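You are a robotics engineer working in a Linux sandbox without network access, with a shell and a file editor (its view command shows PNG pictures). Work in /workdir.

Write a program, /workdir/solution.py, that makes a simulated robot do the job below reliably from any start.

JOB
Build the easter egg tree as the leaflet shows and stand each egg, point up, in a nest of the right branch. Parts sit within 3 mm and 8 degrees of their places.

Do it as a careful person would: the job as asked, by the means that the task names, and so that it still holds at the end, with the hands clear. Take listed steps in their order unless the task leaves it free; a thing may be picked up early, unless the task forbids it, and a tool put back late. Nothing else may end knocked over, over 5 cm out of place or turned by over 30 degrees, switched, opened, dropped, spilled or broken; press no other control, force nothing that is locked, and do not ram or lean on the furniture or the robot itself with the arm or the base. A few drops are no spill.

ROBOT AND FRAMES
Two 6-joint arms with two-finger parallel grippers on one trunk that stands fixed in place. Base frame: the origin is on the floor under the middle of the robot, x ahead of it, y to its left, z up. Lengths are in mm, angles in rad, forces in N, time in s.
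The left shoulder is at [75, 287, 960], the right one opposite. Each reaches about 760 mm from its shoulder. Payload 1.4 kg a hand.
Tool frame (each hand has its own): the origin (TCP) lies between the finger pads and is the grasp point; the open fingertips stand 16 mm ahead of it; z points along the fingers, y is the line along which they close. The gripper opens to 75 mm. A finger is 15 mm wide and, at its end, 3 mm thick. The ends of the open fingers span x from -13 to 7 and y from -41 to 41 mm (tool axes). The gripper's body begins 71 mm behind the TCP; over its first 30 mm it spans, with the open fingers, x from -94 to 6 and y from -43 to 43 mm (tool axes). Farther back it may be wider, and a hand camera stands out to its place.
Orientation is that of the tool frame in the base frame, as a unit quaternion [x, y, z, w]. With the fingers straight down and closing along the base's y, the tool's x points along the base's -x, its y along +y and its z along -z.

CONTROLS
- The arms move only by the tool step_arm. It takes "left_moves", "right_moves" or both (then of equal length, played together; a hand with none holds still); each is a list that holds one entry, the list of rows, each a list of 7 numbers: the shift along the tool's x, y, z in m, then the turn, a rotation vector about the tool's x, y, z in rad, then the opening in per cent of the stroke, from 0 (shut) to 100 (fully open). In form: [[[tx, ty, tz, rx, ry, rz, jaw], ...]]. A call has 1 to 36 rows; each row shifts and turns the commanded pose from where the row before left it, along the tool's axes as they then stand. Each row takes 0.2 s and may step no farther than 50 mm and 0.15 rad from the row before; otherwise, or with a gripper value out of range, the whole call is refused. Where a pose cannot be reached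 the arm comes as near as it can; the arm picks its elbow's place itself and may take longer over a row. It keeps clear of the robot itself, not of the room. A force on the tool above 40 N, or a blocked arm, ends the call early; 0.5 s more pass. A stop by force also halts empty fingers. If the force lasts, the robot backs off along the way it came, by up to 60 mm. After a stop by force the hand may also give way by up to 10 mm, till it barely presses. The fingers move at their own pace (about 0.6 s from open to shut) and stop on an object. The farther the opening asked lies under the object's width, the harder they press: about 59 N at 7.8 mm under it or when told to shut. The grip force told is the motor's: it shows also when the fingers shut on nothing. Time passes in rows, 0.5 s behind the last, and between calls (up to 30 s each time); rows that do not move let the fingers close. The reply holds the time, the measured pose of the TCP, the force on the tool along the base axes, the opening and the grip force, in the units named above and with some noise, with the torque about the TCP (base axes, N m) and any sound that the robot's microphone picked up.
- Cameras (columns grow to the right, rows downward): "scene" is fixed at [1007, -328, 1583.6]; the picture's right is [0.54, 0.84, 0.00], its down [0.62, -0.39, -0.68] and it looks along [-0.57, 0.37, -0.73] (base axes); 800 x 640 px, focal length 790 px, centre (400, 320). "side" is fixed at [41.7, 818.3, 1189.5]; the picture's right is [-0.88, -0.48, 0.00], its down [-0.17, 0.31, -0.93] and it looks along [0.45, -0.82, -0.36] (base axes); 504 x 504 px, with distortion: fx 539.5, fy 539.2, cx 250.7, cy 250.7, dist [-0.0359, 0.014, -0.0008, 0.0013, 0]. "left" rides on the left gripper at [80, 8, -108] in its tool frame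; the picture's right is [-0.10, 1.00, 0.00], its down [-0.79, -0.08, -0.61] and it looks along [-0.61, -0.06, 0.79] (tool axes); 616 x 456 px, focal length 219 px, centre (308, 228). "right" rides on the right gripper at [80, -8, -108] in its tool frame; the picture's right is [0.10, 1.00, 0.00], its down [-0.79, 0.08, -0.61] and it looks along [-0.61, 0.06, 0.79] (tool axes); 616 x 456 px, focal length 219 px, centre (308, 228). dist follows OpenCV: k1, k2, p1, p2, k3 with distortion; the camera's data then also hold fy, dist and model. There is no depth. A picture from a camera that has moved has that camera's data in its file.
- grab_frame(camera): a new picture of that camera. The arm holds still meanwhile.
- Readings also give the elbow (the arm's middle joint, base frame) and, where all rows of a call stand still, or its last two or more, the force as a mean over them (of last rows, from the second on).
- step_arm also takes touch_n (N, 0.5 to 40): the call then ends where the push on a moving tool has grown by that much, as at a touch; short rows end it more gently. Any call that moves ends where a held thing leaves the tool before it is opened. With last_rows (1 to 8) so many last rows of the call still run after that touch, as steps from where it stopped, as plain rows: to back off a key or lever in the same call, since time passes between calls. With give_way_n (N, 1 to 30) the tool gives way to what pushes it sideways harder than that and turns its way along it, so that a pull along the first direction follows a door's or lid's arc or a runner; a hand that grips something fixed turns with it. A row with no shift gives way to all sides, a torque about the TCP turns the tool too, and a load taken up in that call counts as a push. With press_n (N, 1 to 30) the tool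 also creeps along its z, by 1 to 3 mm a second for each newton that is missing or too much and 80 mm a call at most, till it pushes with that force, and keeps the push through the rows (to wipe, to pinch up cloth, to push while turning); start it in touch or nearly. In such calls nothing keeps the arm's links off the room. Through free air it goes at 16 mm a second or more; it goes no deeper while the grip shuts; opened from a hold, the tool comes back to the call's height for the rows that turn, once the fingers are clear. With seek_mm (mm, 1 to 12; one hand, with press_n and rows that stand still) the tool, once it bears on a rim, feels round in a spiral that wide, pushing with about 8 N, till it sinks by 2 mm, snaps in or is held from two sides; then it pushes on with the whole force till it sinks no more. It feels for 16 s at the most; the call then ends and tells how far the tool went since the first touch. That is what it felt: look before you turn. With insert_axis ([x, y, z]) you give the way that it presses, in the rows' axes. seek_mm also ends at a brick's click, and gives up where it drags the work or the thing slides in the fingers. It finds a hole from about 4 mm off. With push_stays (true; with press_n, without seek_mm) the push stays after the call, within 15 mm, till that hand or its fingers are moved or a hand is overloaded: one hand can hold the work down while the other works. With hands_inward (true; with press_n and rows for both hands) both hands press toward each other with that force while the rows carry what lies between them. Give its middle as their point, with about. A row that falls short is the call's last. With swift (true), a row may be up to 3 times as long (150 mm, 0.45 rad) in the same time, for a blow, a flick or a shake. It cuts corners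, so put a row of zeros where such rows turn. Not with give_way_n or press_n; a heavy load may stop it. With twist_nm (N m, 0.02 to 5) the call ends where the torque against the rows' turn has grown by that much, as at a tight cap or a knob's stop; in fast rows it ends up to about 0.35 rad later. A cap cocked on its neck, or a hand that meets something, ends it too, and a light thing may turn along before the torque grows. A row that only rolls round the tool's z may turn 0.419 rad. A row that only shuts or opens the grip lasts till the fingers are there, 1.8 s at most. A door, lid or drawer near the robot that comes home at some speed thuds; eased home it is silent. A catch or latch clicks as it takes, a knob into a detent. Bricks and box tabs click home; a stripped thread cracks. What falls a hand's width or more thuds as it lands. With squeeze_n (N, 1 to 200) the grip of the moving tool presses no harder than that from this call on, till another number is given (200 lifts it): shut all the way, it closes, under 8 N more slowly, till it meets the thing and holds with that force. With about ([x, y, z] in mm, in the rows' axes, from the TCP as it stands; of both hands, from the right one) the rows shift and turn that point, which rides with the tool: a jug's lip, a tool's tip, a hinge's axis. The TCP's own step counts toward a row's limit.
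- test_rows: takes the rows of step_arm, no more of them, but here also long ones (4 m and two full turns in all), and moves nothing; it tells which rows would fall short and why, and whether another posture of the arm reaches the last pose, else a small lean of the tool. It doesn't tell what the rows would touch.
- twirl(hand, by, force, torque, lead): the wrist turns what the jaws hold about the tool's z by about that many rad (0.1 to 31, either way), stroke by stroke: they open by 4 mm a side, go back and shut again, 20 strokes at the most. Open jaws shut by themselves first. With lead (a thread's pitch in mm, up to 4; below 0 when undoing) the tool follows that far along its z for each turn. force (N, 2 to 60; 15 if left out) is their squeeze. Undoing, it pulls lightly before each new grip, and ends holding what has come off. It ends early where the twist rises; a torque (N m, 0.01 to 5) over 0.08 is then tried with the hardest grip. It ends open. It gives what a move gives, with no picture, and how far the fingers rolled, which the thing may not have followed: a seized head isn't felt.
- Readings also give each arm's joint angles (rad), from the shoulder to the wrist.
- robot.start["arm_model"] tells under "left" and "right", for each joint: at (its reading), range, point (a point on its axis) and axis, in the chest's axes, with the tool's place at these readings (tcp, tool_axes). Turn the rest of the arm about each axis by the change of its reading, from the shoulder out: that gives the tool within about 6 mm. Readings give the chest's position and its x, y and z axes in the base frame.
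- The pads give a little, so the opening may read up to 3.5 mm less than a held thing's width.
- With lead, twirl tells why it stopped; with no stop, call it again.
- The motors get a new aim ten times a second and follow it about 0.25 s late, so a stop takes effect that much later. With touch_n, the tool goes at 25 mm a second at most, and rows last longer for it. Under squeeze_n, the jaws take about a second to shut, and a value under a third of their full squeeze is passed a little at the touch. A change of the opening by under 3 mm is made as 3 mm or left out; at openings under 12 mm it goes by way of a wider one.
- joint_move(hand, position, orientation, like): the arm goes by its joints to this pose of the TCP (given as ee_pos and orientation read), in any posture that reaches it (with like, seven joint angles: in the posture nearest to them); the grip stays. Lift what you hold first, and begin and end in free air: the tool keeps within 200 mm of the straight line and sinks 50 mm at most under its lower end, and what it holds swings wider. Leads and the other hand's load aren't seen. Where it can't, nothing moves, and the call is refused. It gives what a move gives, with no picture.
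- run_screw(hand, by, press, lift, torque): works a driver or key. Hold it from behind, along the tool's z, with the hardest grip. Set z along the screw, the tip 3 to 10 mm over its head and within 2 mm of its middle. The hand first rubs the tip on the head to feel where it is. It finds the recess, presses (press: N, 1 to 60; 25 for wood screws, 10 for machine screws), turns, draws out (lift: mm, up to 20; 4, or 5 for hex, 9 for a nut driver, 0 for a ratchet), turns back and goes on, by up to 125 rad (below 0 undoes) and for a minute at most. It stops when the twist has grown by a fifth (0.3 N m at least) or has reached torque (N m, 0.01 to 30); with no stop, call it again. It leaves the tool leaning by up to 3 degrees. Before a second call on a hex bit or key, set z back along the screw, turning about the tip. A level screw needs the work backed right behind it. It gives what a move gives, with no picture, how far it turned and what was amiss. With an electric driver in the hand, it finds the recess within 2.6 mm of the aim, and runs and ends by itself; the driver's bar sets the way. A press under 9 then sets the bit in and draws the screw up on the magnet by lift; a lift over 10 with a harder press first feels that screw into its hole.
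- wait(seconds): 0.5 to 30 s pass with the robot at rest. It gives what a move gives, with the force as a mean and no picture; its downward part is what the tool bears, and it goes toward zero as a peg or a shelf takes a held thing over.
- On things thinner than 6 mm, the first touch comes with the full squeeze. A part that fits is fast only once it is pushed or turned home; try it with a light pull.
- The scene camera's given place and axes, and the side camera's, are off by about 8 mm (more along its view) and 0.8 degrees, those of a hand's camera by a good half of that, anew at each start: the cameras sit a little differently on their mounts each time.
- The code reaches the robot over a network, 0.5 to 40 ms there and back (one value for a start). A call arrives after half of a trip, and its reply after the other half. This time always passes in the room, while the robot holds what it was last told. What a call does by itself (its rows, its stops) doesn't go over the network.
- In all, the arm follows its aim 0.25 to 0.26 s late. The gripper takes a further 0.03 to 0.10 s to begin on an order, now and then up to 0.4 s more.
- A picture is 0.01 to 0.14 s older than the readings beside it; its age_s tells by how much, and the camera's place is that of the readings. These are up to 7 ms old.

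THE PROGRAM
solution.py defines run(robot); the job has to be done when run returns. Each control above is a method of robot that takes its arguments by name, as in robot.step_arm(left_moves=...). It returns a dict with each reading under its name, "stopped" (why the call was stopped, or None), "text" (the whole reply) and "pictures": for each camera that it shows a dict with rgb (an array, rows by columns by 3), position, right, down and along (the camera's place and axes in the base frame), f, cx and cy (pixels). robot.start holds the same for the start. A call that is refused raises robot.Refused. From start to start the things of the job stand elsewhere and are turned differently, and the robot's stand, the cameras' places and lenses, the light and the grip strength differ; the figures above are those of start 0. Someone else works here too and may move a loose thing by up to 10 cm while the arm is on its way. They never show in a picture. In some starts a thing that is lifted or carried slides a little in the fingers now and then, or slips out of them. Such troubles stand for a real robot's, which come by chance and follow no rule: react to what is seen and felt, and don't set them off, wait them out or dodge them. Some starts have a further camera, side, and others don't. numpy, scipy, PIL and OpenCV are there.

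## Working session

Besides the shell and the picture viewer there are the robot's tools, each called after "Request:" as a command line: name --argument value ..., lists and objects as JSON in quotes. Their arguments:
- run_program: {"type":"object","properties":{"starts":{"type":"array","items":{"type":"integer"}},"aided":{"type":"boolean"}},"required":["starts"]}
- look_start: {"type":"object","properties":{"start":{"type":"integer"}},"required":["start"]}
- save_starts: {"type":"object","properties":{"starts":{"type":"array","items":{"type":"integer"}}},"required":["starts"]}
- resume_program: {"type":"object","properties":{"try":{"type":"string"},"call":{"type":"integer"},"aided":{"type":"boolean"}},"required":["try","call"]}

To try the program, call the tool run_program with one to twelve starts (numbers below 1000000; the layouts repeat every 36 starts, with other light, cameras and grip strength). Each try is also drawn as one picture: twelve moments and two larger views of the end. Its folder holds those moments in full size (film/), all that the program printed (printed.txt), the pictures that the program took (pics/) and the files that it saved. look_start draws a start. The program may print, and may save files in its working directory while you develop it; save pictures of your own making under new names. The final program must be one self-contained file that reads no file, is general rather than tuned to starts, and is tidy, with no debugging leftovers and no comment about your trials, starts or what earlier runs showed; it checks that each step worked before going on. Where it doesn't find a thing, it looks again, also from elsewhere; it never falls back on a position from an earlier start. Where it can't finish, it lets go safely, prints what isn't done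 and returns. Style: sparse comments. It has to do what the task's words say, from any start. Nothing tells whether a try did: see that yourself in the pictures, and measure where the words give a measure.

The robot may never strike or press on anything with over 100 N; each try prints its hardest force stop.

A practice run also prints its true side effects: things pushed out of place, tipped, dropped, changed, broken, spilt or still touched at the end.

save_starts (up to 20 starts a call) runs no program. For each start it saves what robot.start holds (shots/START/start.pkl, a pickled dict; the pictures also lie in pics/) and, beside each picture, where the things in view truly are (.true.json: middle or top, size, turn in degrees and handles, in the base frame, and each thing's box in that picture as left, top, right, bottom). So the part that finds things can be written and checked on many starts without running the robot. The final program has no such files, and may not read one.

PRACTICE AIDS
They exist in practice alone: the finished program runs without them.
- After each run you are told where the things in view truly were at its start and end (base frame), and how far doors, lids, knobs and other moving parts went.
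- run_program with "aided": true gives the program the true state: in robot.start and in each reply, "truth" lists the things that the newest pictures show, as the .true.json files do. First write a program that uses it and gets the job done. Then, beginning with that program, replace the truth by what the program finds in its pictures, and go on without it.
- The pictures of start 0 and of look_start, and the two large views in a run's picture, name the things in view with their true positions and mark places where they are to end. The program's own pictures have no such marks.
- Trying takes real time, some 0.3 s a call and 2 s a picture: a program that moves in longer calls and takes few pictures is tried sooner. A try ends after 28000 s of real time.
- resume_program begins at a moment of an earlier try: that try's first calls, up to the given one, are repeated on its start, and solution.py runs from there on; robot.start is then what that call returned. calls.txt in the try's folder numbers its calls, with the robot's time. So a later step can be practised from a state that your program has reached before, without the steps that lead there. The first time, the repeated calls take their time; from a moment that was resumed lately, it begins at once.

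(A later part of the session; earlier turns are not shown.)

```bash
cd /workdir; cat src/c_vision.py
```

```text
# ---------------------------------------------------------------- seeing

def mode(samples, start, width):
    for _ in range(6):
        weight = np.exp(-0.5 * (((samples - start) / width) ** 2).sum(1))
        start = (weight @ samples + 2 * start) / (weight.sum() + 2)
    return start


TONE_LEAST, TONE_STEP, TONE_CELLS = np.array([-0.9, -1.1, -2.4]), np.array([0.016, 0.02, 0.15]), (140, 140, 22)


@cache
def colour_table():
    """The odds of each stuff, on a grid of colours."""
    cells, table = np.float32(np.indices(TONE_CELLS).reshape(3, -1).T * TONE_STEP + TONE_LEAST), []
    for path, spread in COLOURS.values():
        beads = np.concatenate([np.linspace(a, b, 8) for a, b in zip(path, path[1:])])
        table.append(((1 + cdist(cells / spread, beads / spread, 'sqeuclidean') / 8) ** -5.5).mean(1) / np.prod(spread) / 16)
    return np.float32(table)


def camera(picture):
    return pose(picture['position'], Rotation.from_matrix(np.c_[picture['right'], picture['down'], picture['along']]).as_matrix())


class View:
    """A picture from a camera whose pose is the body `eye`."""

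    def __init__(self, picture, eye):
        self.eye, self.f = eye, picture['f']
        self.centre = np.array([picture['cx'], picture['cy']]) - 0.5
        self.rgb = cv2.GaussianBlur(np.asarray(picture['rgb'], np.float32), (0, 0), 0.6)
        self.size = np.array(self.rgb.shape[1::-1])
        r, g, b = np.log(self.rgb + 8).transpose(2, 0, 1)
        self.tone = np.stack([r - g, g - b, (r + g + b) / 3], -1)

    def project(self, points):
        c = apply(inv(self.eye.T), points)
        return c[..., :2] / np.maximum(c[..., 2:], 1e-3) * self.f + self.centre

    def inside(self, u, border=0):
        return ((u >= border) & (u <= self.size - 1 - border)).all(-1)

    def rays(self, u):
        return unit(np.c_[(u - self.centre) / self.f, np.ones(len(u))])

    def cast(self, things, u):
        T = self.eye.T
        return cast(things, T[:3, 3], self.rays(u) @ T[:3, :3].T)

    def grid(self, step):
        return np.mgrid[:self.size[1]:step, :self.size[0]:step][::-1].transpose(1, 2, 0)

    def at(self, image, u):
        u = np.rint(np.clip(u, 0, self.size - 1)).astype(int)
        return image[u[..., 1], u[..., 0]]

    def balance(self, things, board=None):
        """Rate each pixel as each stuff, with the board and the table setting the colours. Returns the board's."""
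        u = self.grid(8).reshape(-1, 2)
        tones, on_board = self.at(self.tone, u), self.cast(things, u)[2] == STUFFS.index('board')
        width, step = np.array([0.05, 0.07, 0.4]), np.mean(COLOURS['table'][0], 0)
        if board is None:
            fits = [np.exp(-0.5 * (((tones[:, None] - tones[on_board][::5] - d) / width) ** 2).sum(2)) for d in (0, step)]
            board = tones[on_board][::5][(fits[0][on_board].sum(0) * fits[1].sum(0)).argmax()]
        board = mode(tones[on_board], board, width)
        table = mode(tones[~on_board], board + step, width)
        light = table - step if (self.at(self.rgb, u)[on_board, 0] > 250).sum() > 0.3 * on_board.sum() else board
        cells = [np.ravel_multi_index(np.moveaxis(np.rint((self.tone - zero - TONE_LEAST) / TONE_STEP).astype(int), 2, 0), TONE_CELLS, 'clip')
                 for zero in (light, board)]
        self.odds = np.array([odds[cells[i in PALE]] for i, odds in enumerate(colour_table())])
        # For each stuff: 1 where a pixel may be of it, -1 where it is plainly another, 0 where that cannot be told.
        rival = self.odds[:-1].max(0)
        agree = self.odds > rival / 5
        agree[PALE] = agree[PALE].any(0)
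        akin = agree.copy()
        for kin in (REDS, GREENS, OCHRES):
            akin[kin] |= agree[kin].any(0)
        self.verdict = (np.int8(agree) - ~akin) * (rival > np.maximum(self.odds[-1], 0.3))
        return board

    def verdicts(self, stuff, u):
        col, row = np.moveaxis(np.clip(u + 0.5, 0, self.size - 1).astype(int), -1, 0)
        return self.verdict[stuff, row, col] * self.inside(u)

    def samples(self, things, wanted, margin):
        """Points on the wanted things, in the camera's axes, with their stuffs; small patches get more than their share."""
        u = np.mgrid[-margin:self.size[0] + margin:6, -margin:self.size[1] + margin:6].reshape(2, -1).T
        depth, owner, stuff, _ = self.cast(things, u)
        patch = (owner + 1) * len(STUFFS) + stuff
        chance = np.sqrt(32 / np.bincount(patch)[patch]) * np.array([thing in wanted for thing in things] + [False])[owner]
        keep = np.random.default_rng(0).random(len(u)) < chance
        return self.rays(u[keep]) * depth[keep, None], stuff[keep]

    def discord(self, points, stuff, moves=np.zeros((1, 6))):
        """For each small move of the camera, the share of the points that fall on a wrong colour."""
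        c = points - moves[:, None, :3] - np.cross(moves[:, None, 3:], points)
        verdict = self.verdicts(stuff, c[..., :2] / np.maximum(c[..., 2:], 1) * self.f + self.centre)
        return ((verdict < 0).sum(1) + 5) / ((verdict != 0).sum(1) + 20)

    def align(self, things, wanted, cov, rng):
        """Move the camera, within the doubt `cov`, to where the picture's colours best agree with the things."""
        root, (points, stuff) = np.linalg.cholesky(cov), self.samples(things, wanted, 48)
        tries, best = rng.normal(size=(900, 6)), np.zeros((1, 6))
        for _ in range(7):
            tries = np.r_[best, tries]
            best = tries[np.argsort(self.discord(points, stuff, tries @ root.T) + 0.006 * (tries ** 2).sum(1))[:20]]
            tries = best[rng.integers(20, size=250)] + rng.multivariate_normal(np.zeros(6), np.cov(best.T) * 0.4, 250)
        self.eye.local = self.eye.local @ screw(root @ best[0])

    def locate(self, things, wanted, enough=0.45, widenings=(0, 2, 10, 4, 40)):
        """Fit the camera to the edges of the wanted things, by way of their colours if need be. Returns the fit's merit."""
        eye, start, cov, rng = self.eye, self.eye.local, self.eye.cov, np.random.default_rng(0)
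        best, wide = (-np.inf, start), cov + np.diag(np.repeat([2, 0.01], 3) ** 2)
        for i, widening in enumerate(widenings):
            eye.local, eye.cov = best[1] if i % 2 else start, wide * widening if widening else cov
            if widening:
                self.align(things, wanted, eye.cov, rng)
            refine([self], things, [eye], (12, 6, 3), wanted)
            found, off = self.last.found, twist(inv(start) @ eye.local)
            merit = found.sum() / (len(found) + 20) - 2 * self.discord(*self.samples(things, wanted, 0))[0]
            best = max(best, (merit - 0.02 * np.sqrt(off @ np.linalg.solve(wide, off)), eye.local), key=lambda fit: fit[0])
            if best[0] > enough:
                break
        merit, eye.local = best
        return merit

    def outline(self, things, wanted):
        """Points on the visible edges of the wanted things, their normals in the picture and what is on either side."""
        eye, parts = self.eye.T[:3, 3], []
        for thing in wanted:
            T = thing.T
            origin = apply(inv(T), eye)
            for solid in thing.solids:
                front = (solid.planes[:, :3] @ origin + solid.planes[:, 3] > 0)[solid.faces]
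                ends = solid.ends[(front[:, 0] != front[:, 1]) | (front.all(1) & solid.sharp)]
                gap = (6 if thing.kind == 'board' else 3) * max(np.linalg.norm(origin - solid.centre), 100) / self.f
                marks = np.r_[0, np.cumsum(np.linalg.norm(ends[:, 1] - ends[:, 0], axis=1))]
                along = np.arange(gap / 2, marks[-1], gap)
                k = np.searchsorted(marks, along) - 1
                way = unit(ends[k, 1] - ends[k, 0])
                x = ends[k, 0] + way * (along - marks[k])[:, None]
                rows = np.c_[x, apply(T, x), way @ T[:3, :3].T, np.full(len(x), things.index(thing))]
                ringed = (thing.kind in EGGS) & (rows[:, 5] < BOARD_LEVEL + 10)
                parts.append(rows[(x[:, 2] > solid.span[0]) & (x[:, 2] < solid.span[1]) & ~ringed])
        rows = np.concatenate(parts)
        rows = rows[self.inside(self.project(rows[:, 3:6]), 4)]
        local, world, way, owner = rows[:, :3], rows[:, 3:6], rows[:, 6:9], rows[:, 9].astype(int)
        u, far = self.project(world), np.linalg.norm(world - eye, axis=1)
        n = unit(self.project(world + 0.1 * way) - u) @ [[0, 1], [-1, 0]]
        depth, met, stuff, normal = (a.reshape(3, len(u), *a.shape[1:])
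                                     for a in self.cast(things, np.r_[u, u - 1.2 * n, u + 1.2 * n]))
        hidden = (depth[0] < far - 1) | ((met[1:] != owner) & (depth[1:] < far - 8)).any(0) | (met[1:] != owner).all(0)
        plain = (stuff[1] == stuff[2]) & ((normal[1] * normal[2]).sum(1) > 0.8) & (abs(depth[1] - depth[2]) < 8)
        keep = ~hidden & ~plain & (stuff[1:] != STUFFS.index('grip')).any(0)
        outward = (met[1] == owner) * 1.0 - (met[2] == owner)
        return SimpleNamespace(local=local[keep], owner=owner[keep], u=u[keep], n=n[keep], sides=stuff[1:, keep], outward=outward[keep])

    def across(self, m, steps):
        """The colours at these steps (pixels) across the outline m, and where they were taken."""
        line = np.float32(m.u[:, None] + m.n[:, None] * steps[:, None])
        beside = np.float32(m.n @ [[0, 1], [-1, 0]])[:, None]
        if not len(line):
            return np.zeros((0, len(steps), 3)), line
        return sum(cv2.remap(self.rgb, line + k * beside, None, cv2.INTER_LINEAR, borderMode=cv2.BORDER_REPLICATE)
                   for k in (-1, 0, 1)) / 3, line

    def match(self, things, wanted, reach):
        """The outline, with the best edge within reach (pixels) across each point and how good that edge is."""
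        m = self.outline(things, wanted)
        steps = np.arange(-reach - 5, reach + 5.1, 0.5)
        rgb, line = self.across(m, steps)
        slope = np.linalg.norm(np.gradient(rgb, axis=1), axis=2) * 2
        pixel = np.rint(np.clip(line, 0, self.size - 1)).astype(int)
        first, second = (self.odds[side[:, None], pixel[..., 1], pixel[..., 0]] for side in m.sides)
        vote = ndimage.uniform_filter1d((first - second) / (first + second + 1), 7, axis=1)
        change = (np.roll(vote, 6, 1) - np.roll(vote, -6, 1)) / 2
        alike = np.isin(m.sides, [STUFFS.index('bird'), STUFFS.index('board')]).all(0) | (m.sides[0] == m.sides[1])
        trust = np.where(alike[:, None], 0.3 * (reach < 5), np.clip(change + 0.2 * (reach < 5), 0, 1))
        peak = (slope >= np.roll(slope, 1, 1)) & (slope >= np.roll(slope, -1, 1)) & (abs(steps) <= reach) & (slope > 2.5)
        merit = peak * trust * np.minimum(slope / 12, 1)
        j = np.clip((merit * slope ** 0.3 * np.exp(-0.5 * (steps / reach) ** 2)).argmax(1), 1, len(steps) - 2)
        a, b, c = (slope[np.arange(len(j)), j + k] for k in (-1, 0, 1))
        m.goal = m.u + m.n * (steps[j] + np.clip(0.25 * (a - c) / np.minimum(a - 2 * b + c, -1e-6), -1, 1))[:, None]
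        m.weight = merit[np.arange(len(j)), j]
        return m


def refine(views, things, free, reaches, wanted=None):
    """Move the free bodies until the things' outlines lie on the edges in the views.

    Returns, for each thing, how many outline points were in sight and which share of them found an edge.
    """
    priors = [(vars(body).pop('rest', body.local), np.linalg.inv(body.cov)) for body in free]
    for reach in reaches:
        matches = [view.match(things, wanted or things, reach) for view in views]
        for tolerance in np.array([1, 0.7, 0.5, 0.4]) * reach / 4 + 0.3:
            H, g = block_diag(*[P for _, P in priors]), np.concatenate(
                [P @ twist(inv(body.local) @ rest) for body, (rest, P) in zip(free, priors)])
            poses = np.array([thing.T for thing in things])
            for view, m in zip(views, matches):
                world = np.einsum('nij,nj->ni', poses[m.owner, :3], np.c_[m.local, np.ones(len(m.local))])
                m.miss = ((m.goal - view.project(world)) * m.n).sum(1)
                c = apply(inv(view.eye.T), world)
                push = (np.c_[m.n, -(m.n * c[:, :2]).sum(1) / c[:, 2]] * view.f / c[:, 2:]) @ view.eye.T[:3, :3].T
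                J = np.zeros((len(world), 6 * len(free)))
                for i, body in enumerate(free):
                    sign = np.array([body in thing.chain() for thing in things])[m.owner] * 1.0 - (body is view.eye)
                    k, T = np.flatnonzero(sign), body.T
                    along = push[k] @ T[:3, :3] * sign[k, None]
                    J[k, 6 * i:6 * i + 6] = np.c_[along, np.cross(apply(inv(T), world[k]), along)]
                weight = m.weight / (1 + (m.miss / tolerance) ** 2) ** 2 / max(0.7, tolerance) ** 2
                # Blur and shade shift and swell each outline as a whole, by a part of a pixel.
                slack = np.c_[0.2 * m.n, 0.4 * m.outward][:, None] * (m.owner[:, None] == np.unique(m.owner))[..., None]
                rows = np.c_[J, m.miss, slack.reshape(len(J), 3 * slack.shape[1])]
                M, n = rows.T @ (rows * weight[:, None]), len(g) + 1
                M = M[:n, :n] - M[:n, n:] @ np.linalg.solve(M[n:, n:] + np.eye(len(M) - n), M[n:, :n])
                H, g = H + M[:-1, :-1], g + M[:-1, -1]
            for body, d in zip(free, np.linalg.solve(H, g).reshape(-1, 6)):
                body.local = body.local @ screw(d)
    cov = np.linalg.inv(H)
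    for i, body in enumerate(free):
        body.cov = cov[6 * i:6 * i + 6, 6 * i:6 * i + 6]
    for view, m in zip(views, matches):
        view.last, m.found = m, (m.weight > 0.05) & (abs(m.miss) < 1)
    owner, found = np.concatenate([m.owner for m in matches]), np.concatenate([m.found for m in matches])
    return {thing: ((owner == i).sum(), found[owner == i].sum() / max((owner == i).sum(), 1)) for i, thing in enumerate(things)}


# ---------------------------------------------------------------- finding

LYING_EGG, STANDING_EGG = (4, 4, 0.5, 1.5, 1.5, 15), (4, 4, 0.3, 0.3, 0.3, 2)


def resting(kind):
    """The ways a thing can rest on a level surface, as poses about a point of that surface."""
    def spun(T, step, end=360):
        return [upright((0, 0, 0), yaw) @ T for yaw in np.arange(0, end, step) * DEG]

    if kind in REACH:
        return spun(np.eye(4), 4, 180)
    if kind == 'bird':
        sides = [pose((0, 32 * s, 13.5), turn(0, 99 * s * DEG)) for s in (-1, 1)]
        return spun(np.eye(4), 8) + spun(sides[0], 8) + spun(sides[1], 8)
    lying = pose((-24, 0, 13.5), turn(1, np.pi / 2)) if kind == 'trunk piece' else pose((-21.3, 0, 27), turn(1, 104 * DEG))
    return [np.eye(4)] + ([] if kind == 'foot' else spun(lying, 15))


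@cache
def skin(kind):
    """Points spread over a thing's surface, with their normals, the area each stands for and their stuff."""
    rng, parts = np.random.default_rng(0), []
    solids = [solid for solid in SHAPES[kind] if solid.span != UNSEEN]
    for solid in solids:
< truncated lines 258-327 >
...at have pale wood all round them and are none of the things, each as its pixels."""
    red = view.odds[REDS].max(0) > np.delete(view.odds, REDS, 0).max(0)
    pale = view.odds[PALE].max(0) > np.delete(view.odds, PALE, 0).max(0) / 4
    labels, found = ndimage.label(red, np.ones((3, 3)))[0], []
    for i, (rows, cols) in enumerate(ndimage.find_objects(labels)):
        window = np.s_[max(rows.start - 5, 0):rows.stop + 5, max(cols.start - 5, 0):cols.stop + 5]
        away, green = ndimage.distance_transform_edt(labels[window] != i + 1), view.rgb[window][..., 1]
        rim = (away > 2) & (away < 3.5)
        if 8 < (away == 0).sum() < 3000 and pale[window][rim].mean() > 0.65:
            half = (np.percentile(green[away == 0], 10) + np.median(green[rim])) / 2
            patch, rim = (np.argwhere(mask)[:, ::-1] + (window[1].start, window[0].start) for mask in ((away < 2) & (green < half), rim))
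            within, around = (np.isin(view.cast(things, u)[2], REDS).sum() / max(len(u), 1) for u in (patch, rim))
            vivid = len(patch) > 20 and np.percentile(view.at(view.tone, patch)[:, 0], 80) > np.median(view.at(view.tone, rim)[:, 0]) + 0.35
            if vivid and (within < 0.2 or around > within - 0.15):
                found.append(patch)
    return found


def bird_candidates(views, things, kind, spots, seats):
    """The bird has the board's colour, so it is sought by its wing: resting poses that lay the wing on a red patch."""
    found, best = [], []
    for view in views:
        eye = view.eye.T[:3, 3]
        for patch, rest, level in product(wings(view, things), resting(kind), (spots[:, 2].min(), spots[:, 2].max())):
            ray = view.eye.T[:3, :3] @ np.r_[(patch.mean(0) - view.centre) / view.f, 1]
            corners = apply(rest, [(x, -7.4 * np.sign(ray @ rest[:3, 1]), z) for x, z in WING]) + UP * level
            shift = eye + ray * (corners[:, 2].mean() - eye[2]) / ray[2] - corners.mean(0)
            triangle = np.c_[view.project(corners + shift), np.ones(3)]
            shared = (np.c_[patch, np.ones(len(patch))] @ np.linalg.pinv(triangle) > -0.03).all(1).sum()
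            overlap = shared / (abs(np.linalg.det(triangle)) * 0.6 + len(patch) - shared)
            if overlap > 0.65 and ray[2] < 0 and np.linalg.norm(spots - shift - UP * level, axis=1).min() < 9:
                found.append((shifted(rest, shift + UP * level), overlap))
    for T, _ in sorted(found, key=lambda pair: -pair[1]):
        if all(np.linalg.norm((T - other)[:3] * (1, 1, 1, 0.02)) > 0.5 for other in best):
            best.append(T)
    return best[:12], seats


def riders(things, thing):
    return [other for other in things if thing in other.chain()]


def fit_alone(views, things, thing, T, spread, reaches):
    """Fit one thing, with all that it carries, from the pose T, and tell how well the views bear it out."""
    thing.put(T, spread, thing.parent)
    refine(views, things, [thing], reaches, riders(things, thing))
    found, weight, miss = np.concatenate([(view.last.found, view.last.weight, view.last.miss) for view in views], 1)
    fit = likeness(views, things, thing)
    fit.quality = (found + weight * np.exp(-2 * miss ** 2)).sum() / (len(miss) + 10) - fit.wrong
    fit.share, fit.T, fit.cov = found.sum() / max(len(miss), 1), thing.T, thing.cov
    return fit


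def as_it_is(views, things, thing, favour):
    """The thing's present estimate as a fit, favoured over others."""
    T, cov = thing.T, thing.cov
    fit = fit_alone(views, things, thing, T, np.ones(6), (3, 1.5))
    fit.T, fit.cov, fit.quality = T, cov, fit.quality + favour
    return fit


def keep_best(thing, fits):
    best = max(fits, key=lambda fit: fit.quality)
    thing.put(best.T, np.zeros(6), thing.parent)
    thing.cov = best.cov
    return best


def fit_spin(views, things, thing):
    """Turn a thing with a square peg about its axis to where the peg's edges stand out best."""
    start, angles, scores = thing.local, np.arange(-45, 45, 3) * DEG, []
    for angle in angles:
        thing.local, score = start @ upright((0, 0, 0), angle), 0
        for view in views:
            m = view.outline(things, [thing])
            tones = np.log(view.across(m, np.arange(-1.4, 1.5, 0.7))[0][m.local[:, 2] > PEGS[thing.kind][0] + 1] + 8)
            contrast = np.linalg.norm(tones[:, 2:] - tones[:, :-2], axis=2).max(1)
            score += (contrast / (contrast + 0.12) - 0.3).sum()
        scores.append(score + np.exp(-(angle / 0.15) ** 2))
    thing.local = start @ upright((0, 0, 0), angles[np.argmax(scores)])
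    thing.cov[5, 5] += (2 * DEG) ** 2
    refine(views, things, [thing], (2, 1.5), [thing])


def fit_tipping(views, things, branch):
    """Fit a branch and all above it, trying the angles that an egg may have tipped it to."""
    level = upright(branch.T[:3, 3], heading(branch.T))
    poses = [branch.T] + [level @ pose(R=turn(1, angle * DEG)) for angle in (0, -3.5, 3.5, -7, 7)]
    keep_best(branch, [fit_alone(views, things, branch, T, (3, 2, 1, 2, 2, 1.5), (7, 3, 1.5)) for T in poses])


@cache
def egg_turns():
    """Every way that an egg may be turned, about 5 degrees apart; a quarter turn about its axis makes no difference."""
    k = np.arange(1600)
    angles = [(swing, tilt, spin) for swing, tilt in zip(k * 2.39996, np.arccos(1 - (k + 0.5) / 800)) for spin in np.arange(0, 90, 5) * DEG]
    return np.float32(Rotation.from_euler('ZYZ', angles).as_matrix())


def strokes(view, things, egg):
    """Round an egg: the picture's small pale marks, scaled by their spread, where nothing hides it, and the patch's corner."""
    belly = apply(egg.T, UP * EGG_BELLY)
    far = np.linalg.norm(belly - view.eye.T[:3, 3])
    size, middle = view.f / apply(inv(view.eye.T), belly)[2], view.project(belly)
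    if not 0.6 < size < 4 or not view.inside(middle):
        return None
    half = int(45 * size)
    u = np.rint(middle) + np.mgrid[-half:half + 1, -half:half + 1][::-1].transpose(1, 2, 0)
    pale = cv2.morphologyEx(np.log(view.at(view.rgb, u).min(2) + 15), cv2.MORPH_TOPHAT, np.ones((2 * int(1.6 * size + 0.7) + 1,) * 2))
    clear = view.cast([thing for thing in things if thing is not egg], u.reshape(-1, 2))[0].reshape(pale.shape) > far - 3
    clear = ndimage.binary_erosion(clear & view.inside(u), iterations=2)
    own = clear & (view.cast([egg], u.reshape(-1, 2))[1] == 0).reshape(pale.shape)
    if own.sum() < 150:
        return None
    pale = np.minimum(pale, np.percentile(pale[own], 93))
    return view, np.float32((pale - pale[own].mean()) / (pale[own].std() + 1e-6) * clear), np.float32(clear), u[0, 0]


def paint_match(patches, belly, turns):
    """For each of the turns of an egg about its belly: by how many spreads of chance its paint agrees with the patches."""
    (points, normals, pale), agreement, weights = egg_paint(), 0, 1
    for view, marks, clear, corner in patches:
        back = inv(view.eye.T)
        R, centre = np.float32(back[:3, :3]) @ turns, np.float32(apply(back, belly))
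        x, y, z = (R[:, i] @ points.T + centre[i] for i in range(3))
        facing = -(np.float32(unit(centre)) @ R) @ normals.T - 20 / np.linalg.norm(centre)
        col, row = (c / z * np.float32(view.f) + np.float32(zero) for c, zero in zip((x, y), view.centre - corner))
        weight = np.clip(np.float32(3 * facing - 0.5), 0, 1) * pale
        agreement = agreement + (weight * cv2.remap(marks, col, row, cv2.INTER_LINEAR)).sum(1)
        weights = weights + (weight ** 2 * cv2.remap(clear, col, row, cv2.INTER_NEAREST)).sum(1)
    return agreement / np.sqrt(weights + 10)


def fit_paint(views, things, egg):
    """A fit of an egg, turned to where its paint is seen; None if that cannot be made out. The egg is left as it is."""
    patches = list(filter(None, (strokes(view, things, egg) for view in views)))
    if not patches:
        return None
    start, was, rng, fits = egg.T, (egg.local, egg.cov), np.random.default_rng(0), []

    def polish(belly, turns, spreads):
        for spread in spreads:
            nudges = Rotation.from_rotvec(np.r_[[[0, 0, 0]], rng.normal(size=(40, 3)) * spread * DEG]).as_matrix()
            tries = np.float32(nudges @ turns[:, None])
            scores = paint_match(patches, belly, tries.reshape(-1, 3, 3)).reshape(len(turns), -1)
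            turns = tries[np.arange(len(turns)), scores.argmax(1)]
        return turns, scores.max(1)

    belly = apply(start, UP * EGG_BELLY)
    turns, scores = polish(belly, egg_turns()[np.argsort(-paint_match(patches, belly, egg_turns()))[:60]], (2.5, 1.3))
    while len(fits) < 5 and scores.max() > 0:
        R, place = turns[scores.argmax()], belly
        scores[turns[:, :, 2] @ R[:, 2] > 0.97] = 0
        for reaches in (5, 2.5, 1.5), (2.5, 1.5):
            least = Rotation.align_vectors([R[:, 2]], [start[:3, 2]])[0].as_matrix() @ start[:3, :3]
            fit = fit_alone(views, things, egg, pose(place - least[:, 2] * EGG_BELLY, least), (2, 2, 2, 0.5, 0.5, 0.5), reaches)
            place = apply(fit.T, UP * EGG_BELLY)
            (R,), (fit.paint,) = polish(place, R[None], (2.5, 1.5, 0.7))
        fit.quality += fit.paint / 4 + 0.1 * R[:, 2] @ start[:3, 2]
        fits.append(fit)
    egg.local, egg.cov = was
    best = max(fits, key=lambda fit: fit.quality, default=None)
    clear = all(slant(fit.T, best.T) < 14 * DEG or fit.quality < best.quality - 0.45 for fit in fits)
    return best if best and clear and best.paint > 5 and best.share + 0.03 * best.paint > 0.7 else None


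def fit_tilt(views, things, egg, usual):
    """Fit an egg in a nest: as its paint shows, else by its outline, with the usual pose favoured over those rolled over."""
    def fit(T):
        return fit_alone(views, things, egg, T, (3, 3, 3, 8, 8, 8), (6, 3, 1.5))

    def rolled(angle, count):
        belly = pose(UP * EGG_BELLY)
        return [fit(usual @ belly @ screw(np.r_[0, 0, 0, turn(2, k * 2 * np.pi / count)[0] * angle * DEG]) @ inv(belly)) for k in range(count)]

    fits = [fit(egg.T), fit_alone(views, things, egg, usual, (2, 2, 1, 2, 2, 2), (5, 2.5, 1.5))]
    plain = fits[1]
    plain.quality += 0.15
    if plain.share < 0.7:
        fits += rolled(30, 5) + rolled(75, 7)
    best = keep_best(egg, fits)
    painted = fit_paint(views, things, egg)
    return keep_best(egg, [plain if slant(painted.T, usual) < 10 * DEG else painted]) if painted else best


def fit_lying(views, things, egg):
    """Fit a loose egg as standing, which is favoured, or as lying on its side; its paint has the last word."""
    def fit(rest, spread, nudge=(0, 0)):
        belly = apply(egg.T, UP * EGG_BELLY)[:2] + nudge
        return fit_alone(views, things, egg, shifted(rest, np.r_[belly, level]), spread, (6, 3, 1.5))

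    start, level, lying = egg.T, BOARD_LEVEL - 12 * (apply(egg.T, UP * EGG_BELLY)[2] < BOARD_LEVEL + 14.5), resting(egg.kind)[1:]
    fits = [as_it_is(views, things, egg, 0.06)] if abs(start[2, 2] - lying[0][2, 2]) < 0.08 else []
    for rest, nudge in [(T, (0, 0)) for T in lying[::2]] + [(np.eye(4), d) for d in ((0, 0), (5, 0), (-5, 0), (0, 5), (0, -5))]:
        egg.put(start, np.ones(6))
        fits.append(fit(rest, LYING_EGG if lean(rest) else STANDING_EGG, nudge))
        fits[-1].quality += 0.12 * (not lean(rest))
    best = keep_best(egg, fits)
    painted = fit_paint(views, things, egg)
    if not painted or slant(painted.T, best.T) < 8 * DEG:
        return best
    rest = min(np.eye(4), upright((0, 0, 0), np.arctan2(*painted.T[1::-1, 2])) @ lying[0], key=lambda T: slant(T, painted.T))
    return fit(rest, STANDING_EGG) if slant(rest, painted.T) < 14 * DEG else keep_best(egg, [painted])


def fit_slid(views, things, part, way):
    """Fit a held part as if it had slid along the fingers."""
    poses = [shifted(part.T, way * far) for far in (-5, 4, 8, 13, 18)]
    return keep_best(part, [as_it_is(views, things, part, 0.08)] + [
        fit_alone(views, things, part, T, (2, 2, 2, 1.5, 1.5, 1.5), (5, 2.5, 1.5)) for T in poses])


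def fit_widely(views, things, thing, axes, spread):
    """Fit a thing from many poses that are strewn round its present one by `spread` (mm, degrees) in the given axes."""
    rng, fits = np.random.default_rng(0), [as_it_is(views, things, thing, 0.15)]
    for scale in np.linspace(1.2, 0.4, 24):
        best = keep_best(thing, fits)
        if best.share > 0.8:
            break
        frame = pose(apply(best.T, skin(thing.kind)[0].mean(0)), axes)
        T = frame @ screw(rng.normal(size=6) * spread * np.repeat([scale, scale * DEG], 3)) @ inv(frame) @ best.T
        fits.append(fit_alone(views, things, thing, T, (4, 4, 4, 6, 6, 6), (10, 5, 2.5, 1.5)))
    return keep_best(thing, fits)


def find(views, things, kind, spots, seats):
    """The best fit of one more thing of this kind to the views, with the trust that it earns; or None."""
    thing, fits = Thing(kind, np.eye(4), np.ones(6)), []
    for seated, poses in enumerate((bird_candidates if kind == 'bird' else candidates)(views, things, kind, spots, seats)):
        for T in poses:
            lying = lean(T) > 1
            spread = LYING_EGG if kind in EGGS else (5, 5, 2, 10, 10, 15)
            spread = (3, 3, 3, 5, 5, 10) if seated else spread if lying else (5, 5, 0.1, 0.1, 0.1, 15)
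            fit = fit_alone(views, things + [thing], thing, T, spread, (8, 4, 2, 1.5))
            if seated and kind in EGGS:
                fit = fit_tilt(views, things + [thing], thing, T)
            fit.thing = Thing(kind, fit.T, spread)
            fit.trust = (fit.quality + 0.25 * (kind == 'bird') - (0.25 if kind in EGGS else 0.1) * lying) * min(fit.shown / (0.5 if seated else 0.7), 1)
            if fit.quality > 0.35 and fit.wrong < 0.3 and fit.right > 60 and (seated or Room(things).gap(part_balls(kind, fit.T)) > -6):
                fits.append(fit)
    return max(fits, key=lambda fit: fit.trust * fit.right ** 0.2, default=None)


def find_board(view, level):
    """Where a level board at this height best lies between table on all sides, as the view shows it."""
    area = Thing('board', upright((450, 0, level)), np.ones(6))
    area.solids = [Solid(box((-250, 250), (-600, 600), (-1, 0)), 'board')]
    view.balance([area])
    cells = np.mgrid[50:950:5, -800:800:5].transpose(1, 2, 0)
    u = view.project(np.dstack([cells, np.full(cells.shape[:2], level)]))
    table, board = view.at(view.odds[0], u), view.at(view.odds[1], u)
    vote = np.float32((board - table) / (board + table + 1) * view.inside(u))
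    best = []
    for yaw in np.arange(-9, 10, 3) * DEG:
        off = abs(np.mgrid[-230:231:5, -440:441:5].transpose(1, 2, 0) @ turn(2, yaw)[:2, :2]) - (150, 370)
        edge = off.max(2)
        score = cv2.filter2D(vote, -1, np.float32(np.where(edge < 0, 0.3 + 0.7 * (edge > -40), -1.0 * (edge < 40))),
                             borderType=cv2.BORDER_CONSTANT)
        best.append((score.max(), yaw, *cells.reshape(-1, 2)[score.argmax()]))
    _, yaw, x, y = max(best)
    return upright((x, y, level), yaw)
```

```bash
cd /workdir; cat src/b_shapes.py
```

```text
# ---------------------------------------------------------------- shapes (mm)

class Solid:
    """A convex piece of one stuff. Only its edges within the heights `span` are looked for in pictures."""

    def __init__(self, points, stuff, span=(-np.inf, np.inf)):
        points = np.asarray(points, float)
        hull = ConvexHull(points)
        self.planes, face = np.unique(hull.equations.round(4), axis=0, return_inverse=True)
        i, k = np.nonzero((hull.neighbors > np.arange(len(face))[:, None]) & (face[hull.neighbors] != face[:, None]))
        self.ends = points[np.c_[hull.simplices[i, (k + 1) % 3], hull.simplices[i, (k + 2) % 3]]]
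        self.faces = np.c_[face[i], face[hull.neighbors[i, k]]]
        self.sharp = self.planes[self.faces, :3].prod(1).sum(1) < 0.5
        self.triangles, self.normals = points[hull.simplices], hull.equations[:, :3]
        self.points, self.stuff, self.span = points[hull.vertices], STUFFS.index(stuff), span
        self.centre = (points.min(0) + points.max(0)) / 2
        self.radius = np.linalg.norm(points - self.centre, axis=1).max()

    def distance(self, points):
        return (points @ self.planes[:, :3].T + self.planes[:, 3]).max(1)


def box(x, y, z):
    return [(a, b, c) for a in x for b in y for c in z]


def lathe(profile, x=0.0, n=28):
    a = np.arange(n) * 2 * np.pi / n
    return np.concatenate([np.c_[x + r * np.cos(a), r * np.sin(a), np.full(n, z)] for r, z in profile])


def slab(outline, half):
    return [(x, y, z) for x, z in outline for y in (-half, half)]


def peg(z0, z1):
    return Solid(box((-6.1, 6.1), (-6.1, 6.1), (z0, z1)), 'trunk')


def board_shape():
    rim = ((2.3, 0), (0.7, -0.7), (0, -2.3), (0, -9.5), (0.9, -11.3))
    return [Solid([p for cut, z in rim for p in box((cut - 149.8, 149.8 - cut), (cut - 370, 370 - cut), (z,))], 'board')]


def foot_shape():
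    return [Solid(lathe([(60.8, 7.3), (59.5, 15.5), (29.3, FOOT_TOP)], n=48), 'foot'), Solid(lathe([(67, 0), (67, 6.8)]), 'board', UNSEEN)]


def branch_shape(reach):
    bar = [box(side * np.array(x), side * np.array(y), (0, BAR_TOP - 0.2))
           for side in (-1, 1) for x, y in (((7, reach - 21), (-12.3, 12.3)), ((-7, 7), (7, 12.3)))]
    return [Solid(points, 'branch') for points in bar] + [
        Solid(lathe([(22.2, 0.6), (22.9, 6), (22.9, NEST_TOP)], x), 'nest') for x in (-reach, reach)]


def shell(a, b):
    """Points on an egg, at the angles a from its blunt end and b round it."""
    width = 20.85 * np.sin(a) * (1 + 0.14 * np.cos(a) + 0.05 * np.cos(a) ** 2)
    return np.c_[width * np.cos(b), width * np.sin(b), 27.4 - 28 * np.cos(a)]


def egg_shape(stuff):
    return [Solid(shell(*np.array(list(product(np.linspace(0.2, np.pi - 0.2, 13), np.arange(0, 360, 18) * DEG))).T), stuff)]


@cache
def egg_paint():
    """Four flowers and two rings of pins: points from the belly, their normals, and how pale each is beside the rest."""
    marks = [(91.2 + 22.5 * r * np.sin(k * 15 * DEG), 30 * r * np.cos(k * 15 * DEG), (-r) ** k / r ** (k - 1))
             for r in (0.68, 1) for k in range(24)]
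    marks += [(90.6 + side * far, 11.25 * k, -pale * (-1) ** k) for side in (-1, 1) for far, pale in ((40.8, 1), (51, 0.7)) for k in range(8)]
    marks += [(90.6 + side * far, b, -0.5) for side in (-1, 1) for far, b in ((0, 0), (8, 45), (22, 45), (31, 0), (31, 25), (31, -25))]
    a, b, pale = np.concatenate([np.array(marks) + (0, 90 * k, 0) for k in range(4)]).T * [[DEG], [DEG], [1]]
    points = shell(a, b)
    return np.float32(points - UP * EGG_BELLY), np.float32(unit(np.cross(shell(a, b + 1e-3) - points, shell(a + 1e-3, b) - points))), np.float32(pale - pale.mean())


def bird_shape():
    tail = [(-24.5, 56.5), (-28.7, 50), (-19.5, 32), (-11, 42)]
    belly = [(-19.5, 32), (-10, 25), (0.8, 22.7), (10.5, 23.7), (21, 33), (5, 43.3), (-11, 42)]
    head = [(21, 33), (22.7, 47), (22, 54.5), (17, 59.7), (9.5, 54.5), (5, 43.3)]
    beak = [(22.7, 47), (28, 51.5), (22, 54.5)]
    return [Solid(slab(WING, 7.4), 'red'), Solid(lathe([(13.5, 0), (13.5, 21.8), (11.5, 24.3)]), 'bird')] + [
        Solid(slab(outline, 7.2), 'bird') for outline in (tail, belly, head, beak)]


def hand_shape(opening):
    solids = [Solid(box((-94, 6), (-46, 46), (-101, -68)), 'grip', UNSEEN),
              Solid(lathe([(33, -101), (33, -200)], -44, 8), 'grip', UNSEEN),
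              Solid(box((-20, 92), (-20, 20), (-140, -103)), 'grip', UNSEEN)]
    for side in (-1, 1):
        rings = [box((back, 6.5), side * (opening / 2 + np.array([-0.4, thick])), (z,)) for z, back, thick in
                 ((14, -5.5, 2.2), (-11, -24.3, 6.4), (-37, -43, 16.7), (-58, -92, 24), (-80, -94, 24))]
        solids += [Solid(a + b, 'grip', (-28, 20)) for a, b in zip(rings, rings[1:])]
    return solids


# Log colour beside that of the board (red over green, green over blue, brightness): the path that shade and gloss
# take each stuff along, and the spread about it. The grip stands for all that is grey.
COLOURS = {
    'table': ([(-0.30, -0.08, -0.55), (-0.30, -0.12, -0.27), (-0.27, -0.14, -0.1)], (0.032, 0.034, 0.2)),
    'board': ([(0.03, 0.05, -0.25), (0, 0, 0), (-0.04, -0.05, 0.15)], (0.018, 0.024, 0.16)),
    'trunk': ([(0.29, 0.22, -1.12), (0.18, 0, -0.75)], (0.033, 0.045, 0.3)),
    'foot': ([(0.53, 0.19, -1.2), (0.31, -0.06, -0.8), (0.03, -0.21, -0.2)], (0.06, 0.045, 0.22)),
    'branch': ([(-0.25, 0.05, -0.2), (-0.5, 0.15, -0.8), (-0.47, 0.22, -1.2)], (0.08, 0.065, 0.22)),
    'nest': ([(0.04, 0.3, -0.15), (0.14, 0.46, -1.0)], (0.028, 0.07, 0.24)),
    'red': ([(0.5, 0, -0.8), (1.03, -0.09, -1.0), (0.2, -0.21, -0.1)], (0.11, 0.08, 0.24)),
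    'blue': ([(-0.13, -0.38, -0.5), (-0.28, -0.63, -0.66), (-0.55, -0.85, -0.72)], (0.055, 0.045, 0.33)),
    'yellow': ([(0.04, 0.3, 0), (0.13, 0.7, -0.5), (0.14, 1.2, -0.55)], (0.04, 0.14, 0.28)),
    'bird': ([(0.08, 0.14, -0.7), (-0.06, -0.05, 0.1)], (0.022, 0.032, 0.24)),
    'grip': ([(-0.03, -0.12, -1.3), (-0.14, -0.28, -0.9), (-0.09, -0.23, 0.2)], (0.04, 0.05, 0.45)),
}
STUFFS = list(COLOURS)
PALE, REDS, GREENS, OCHRES = ([STUFFS.index(stuff) for stuff in kin.split()]
                              for kin in ('board bird', 'red foot trunk', 'table branch', 'nest yellow trunk'))
UNSEEN = (0, 0)
BOARD_LEVEL, FOOT_TOP, TRUNK_TOP, BAR_TOP, NEST_TOP, NEST_FLOOR, EGG_BELLY = 752.0, 26.0, 34.0, 12.0, 17.3, 5.7, 22.0
WING = [(-14.6, 38.7), (8.2, 33.5), (-3.1, 27.1)]
REACH = {'long branch': 110.0, 'middle branch': 85.0, 'short branch': 57.0}
EGGS = {'red egg': 'long branch', 'blue egg': 'middle branch', 'yellow egg': 'short branch'}
PEGS = {'peg': (FOOT_TOP, 42.0), 'trunk piece': (TRUNK_TOP, 62.0)}
SHAPES = {
    'board': board_shape(),
    'foot': foot_shape(),
    'peg': [peg(FOOT_TOP + 1.2, 42)],
    'trunk piece': [Solid(lathe([(13.55, 0), (13.55, TRUNK_TOP)]), 'trunk'), peg(TRUNK_TOP, 62)],
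    'bird': bird_shape(),
    'forearm': [Solid(lathe([(42, -30), (42, 300)], n=8), 'grip', UNSEEN)],
    **{kind: branch_shape(reach) for kind, reach in REACH.items()},
    **{kind: egg_shape(kind.split()[0]) for kind in EGGS},
}


class Body:
    """A pose on a parent (None: the room), with its covariance in the body's own axes."""

    def __init__(self, T, spread=(1, 1, 1, 1, 1, 1), parent=None):
        self.put(T, spread, parent)

    @property
    def T(self):
        return self.parent.T @ self.local if self.parent else self.local

    def put(self, T, spread, parent=None):
        self.parent, self.local, self.cov = parent, inv(parent.T) @ T if parent else T, np.zeros((6, 6))
        self.loosen(spread)

    def loosen(self, spread):
        """Add doubt: mm along and degrees about the base axes."""
        R = np.kron(np.eye(2), self.T[:3, :3])
        self.cov = self.cov + R.T @ np.diag((np.array(spread) * np.repeat([1, DEG], 3)) ** 2) @ R

    def tether(self, place, spread):
        """Take it to lie within `spread` mm of this place on its parent, whatever earlier pictures seemed to show."""
        self.local = pose(place, self.local[:3, :3])
        self.cov = block_diag(np.diag(np.square(spread)), self.cov[3:, 3:])

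    def straighten(self, spread):
        """Take it to lean on its parent by no more than about `spread` degrees."""
        self.local = upright(self.local[:3, 3], heading(self.local))
        self.cov = block_diag(self.cov[:3, :3], np.eye(2) * (spread * DEG) ** 2, self.cov[5, 5])

    def chain(self):
        return [self] + (self.parent.chain() if self.parent else [])

    def levelled(self):
        """The pose that it would have if neither it nor anything under it leaned."""
        T = upright(self.local[:3, 3], heading(self.local))
        return self.parent.levelled() @ T if self.parent else T


class Thing(Body):
    def __init__(self, kind, T, spread, parent=None):
        super().__init__(T, spread, parent)
        self.kind, self.solids = kind, SHAPES.get(kind)


def cast(things, eye, rays):
    """Where rays from the eye first meet the things: depth, index of the thing, stuff and surface normal."""
    n = len(rays)
    depth, owner, stuff, normal = np.full(n, 1e4), np.full(n, -1), np.zeros(n, int), np.zeros((n, 3))
    for index, thing in enumerate(things):
        T = thing.T
        origin, local = apply(inv(T), eye), rays @ T[:3, :3]
        for solid in thing.solids:
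            to = solid.centre - origin
            near = np.flatnonzero(to @ to - np.maximum(local @ to, 0) ** 2 < solid.radius ** 2)
            if not len(near):
                continue
            slope = local[near] @ solid.planes[:, :3].T
            t = -(solid.planes[:, :3] @ origin + solid.planes[:, 3]) / np.where(slope == 0, 1e-12, slope)
            enter = np.where(slope < 0, t, -np.inf)
            first = enter.max(1)
            hit = (first < np.where(slope < 0, np.inf, t).min(1)) & (first > 20) & (first < depth[near])
            k = near[hit]
            depth[k], owner[k], stuff[k] = first[hit], index, solid.stuff
            normal[k] = solid.planes[enter[hit].argmax(1), :3] @ T[:3, :3].T
    return depth, owner, stuff, normal
```

```bash
cd /workdir; export OMP_NUM_THREADS=1; cat dev/x2.py; cat dev/u1.py | head -40; ls runs | tail -20; cat dev/c3.py
```

```text
# trunk yaw: estimate minus truth, by stage
exec(open('/workdir/dev/u1.py').read().split("if __name__")[0])
import re,glob
for r in sorted(glob.glob('/workdir/runs/%s_*'%sys.argv[1])):
    run=r.split('/')[-1];SN,TR=load(run);out={};
    for k,sn in enumerate(SN[:90]):
        if 'after' not in sn or 'before' not in sn: continue
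        st=sn['before'];W=worlds(st);B=st['bodies'];tr=(TR.get(st['pic']+1) or [])+(TR.get(st['pic']+2) or [] if len(sn['arms'])==2 else [])
        h=next((x['held'] for x in st['arms'] if x['held'] is not None),None)
        n=len([i for i in st['tree'] if B[i][0]=='trunk piece'])
        if h is not None and B[h][0]=='trunk piece':
            t=true_of(tr,'trunk piece',bbc('trunk piece',W[h]))
            if t and lean(W[h])<.5: out.setdefault(n,[]).append('%.0f'%(wrap(heading(W[h])-t['yaw']*DEG,np.pi/2)/DEG))
        elif n and h is not None and len(st['tree'])==2*n+1:
            i=st['tree'][-1];t=true_of(tr,'trunk piece',bbc('trunk piece',W[i]))
            if t: out.setdefault(n-1,[]).append('s%.0f/%.0f'%(wrap(heading(W[i])-t['yaw']*DEG,np.pi/2)/DEG,wrap(t['yaw']*DEG,np.pi/2)/DEG))
    print(run[-2:],' | '.join(' '.join([x for x in v if x[0]!='s'][:7]+[x for x in v if x[0]=='s'][:4]) for v in out.values()))
# estimates against truth: held part relative to top of stack
import sys,pickle
exec(open('/workdir/dev/clean.py').read())
np.set_printoptions(precision=1,suppress=True,linewidth=200)
def kind_of(n): return n.replace(' easter','').replace('pale work ','').replace('egg tree ','').replace('wooden ','')
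def worlds(st):
    B=st['bodies']
    def T(i): return B[i][1] if B[i][3] is None else T(B[i][3])@B[i][1]
    return [T(i) for i in range(len(B))]
def bbc(kind,T):
    P=np.concatenate([s.points for s in SHAPES[kind] if s.span!=UNSEEN]);return apply(T,(P.min(0)+P.max(0))/2)
def true_of(tr,kind,c):
    o=[o for o in tr if kind_of(o['name'])==kind]
    return min(o,key=lambda o:np.linalg.norm(o['centre']-c)) if o else None
def load(run): return pickle.load(open(f'/workdir/runs/{run}/snaps.pkl','rb')),pickle.load(open(f'/workdir/runs/{run}/truth.pkl','rb'))
if __name__=='__main__':
    SN,TR=load(sys.argv[1]);a,b=map(int,sys.argv[2:4])
    for k in range(a,min(b,len(SN))):
        st=SN[k]['after'];W=worlds(st);B=st['bodies'];tr=(TR.get(st['pic']) or [])+(TR.get(st['pic']-1) or [] if len(SN[k]['arms'])==2 else [])
        h=next((x['held'] for x in st['arms'] if x['held'] is not None),None)
        if h is None or not st['tree']: continue
        top=[i for i in st['tree'] if B[i][0] in ('foot','trunk piece')][-1]
        ch,ct=bbc(B[h][0],W[h]),bbc(B[top][0],W[top]);th,tt=true_of(tr,B[h][0],ch),true_of(tr,B[top][0],ct)
        if not th or not tt: continue
        print(k,B[h][0][:6],'est rel',ch-ct,'true rel',np.array(th['centre'])-tt['centre'],'| base err',ct-tt['centre'],'| yaw est %.1f %.1f true %.0f %.0f'%(heading(W[h])/DEG,heading(W[top])/DEG,th['yaw'],tt['yaw']),'lean %.1f %.1f true %s %s'%(lean(W[h])/DEG,lean(W[top])/DEG,th['tilt'],tt['tilt']))
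014_start126
014_start135
014_start143
015_start0
016_start156
016_start157
016_start160
016_start163
016_start165
016_start167
016_start169
016_start172
016_start174
016_start175
016_start177
016_start178
017_start174
017_start182
017_start186
017_start187
exec(open('/workdir/dev/v2.py').read())
run=sys.argv[1];ims=[]
for k in map(int,sys.argv[2:]):
    job,arms=restore(run,k);h=job.holder();p=h.held if h else min(job.loose('trunk piece'),key=lambda p:np.linalg.norm(p.T[:3,3]-arms[0].hand.T[:3,3]))
    for v in views_of(job,arms):
        for draw in (False,True):
            a=overlay(v,[t for t in job.things],apply(p.T,UP*45),36,260,draw=draw,gamma=.7);cv2.putText(a,str(k),(4,16),0,.6,(255,255,255),2);ims.append(a)
n=6
while len(ims)%n: ims.append(ims[0]*0)
cv2.imwrite('/workdir/dev/a.png',np.vstack([np.hstack(ims[i:i+n]) for i in range(0,len(ims),n)])[...,::-1])
```

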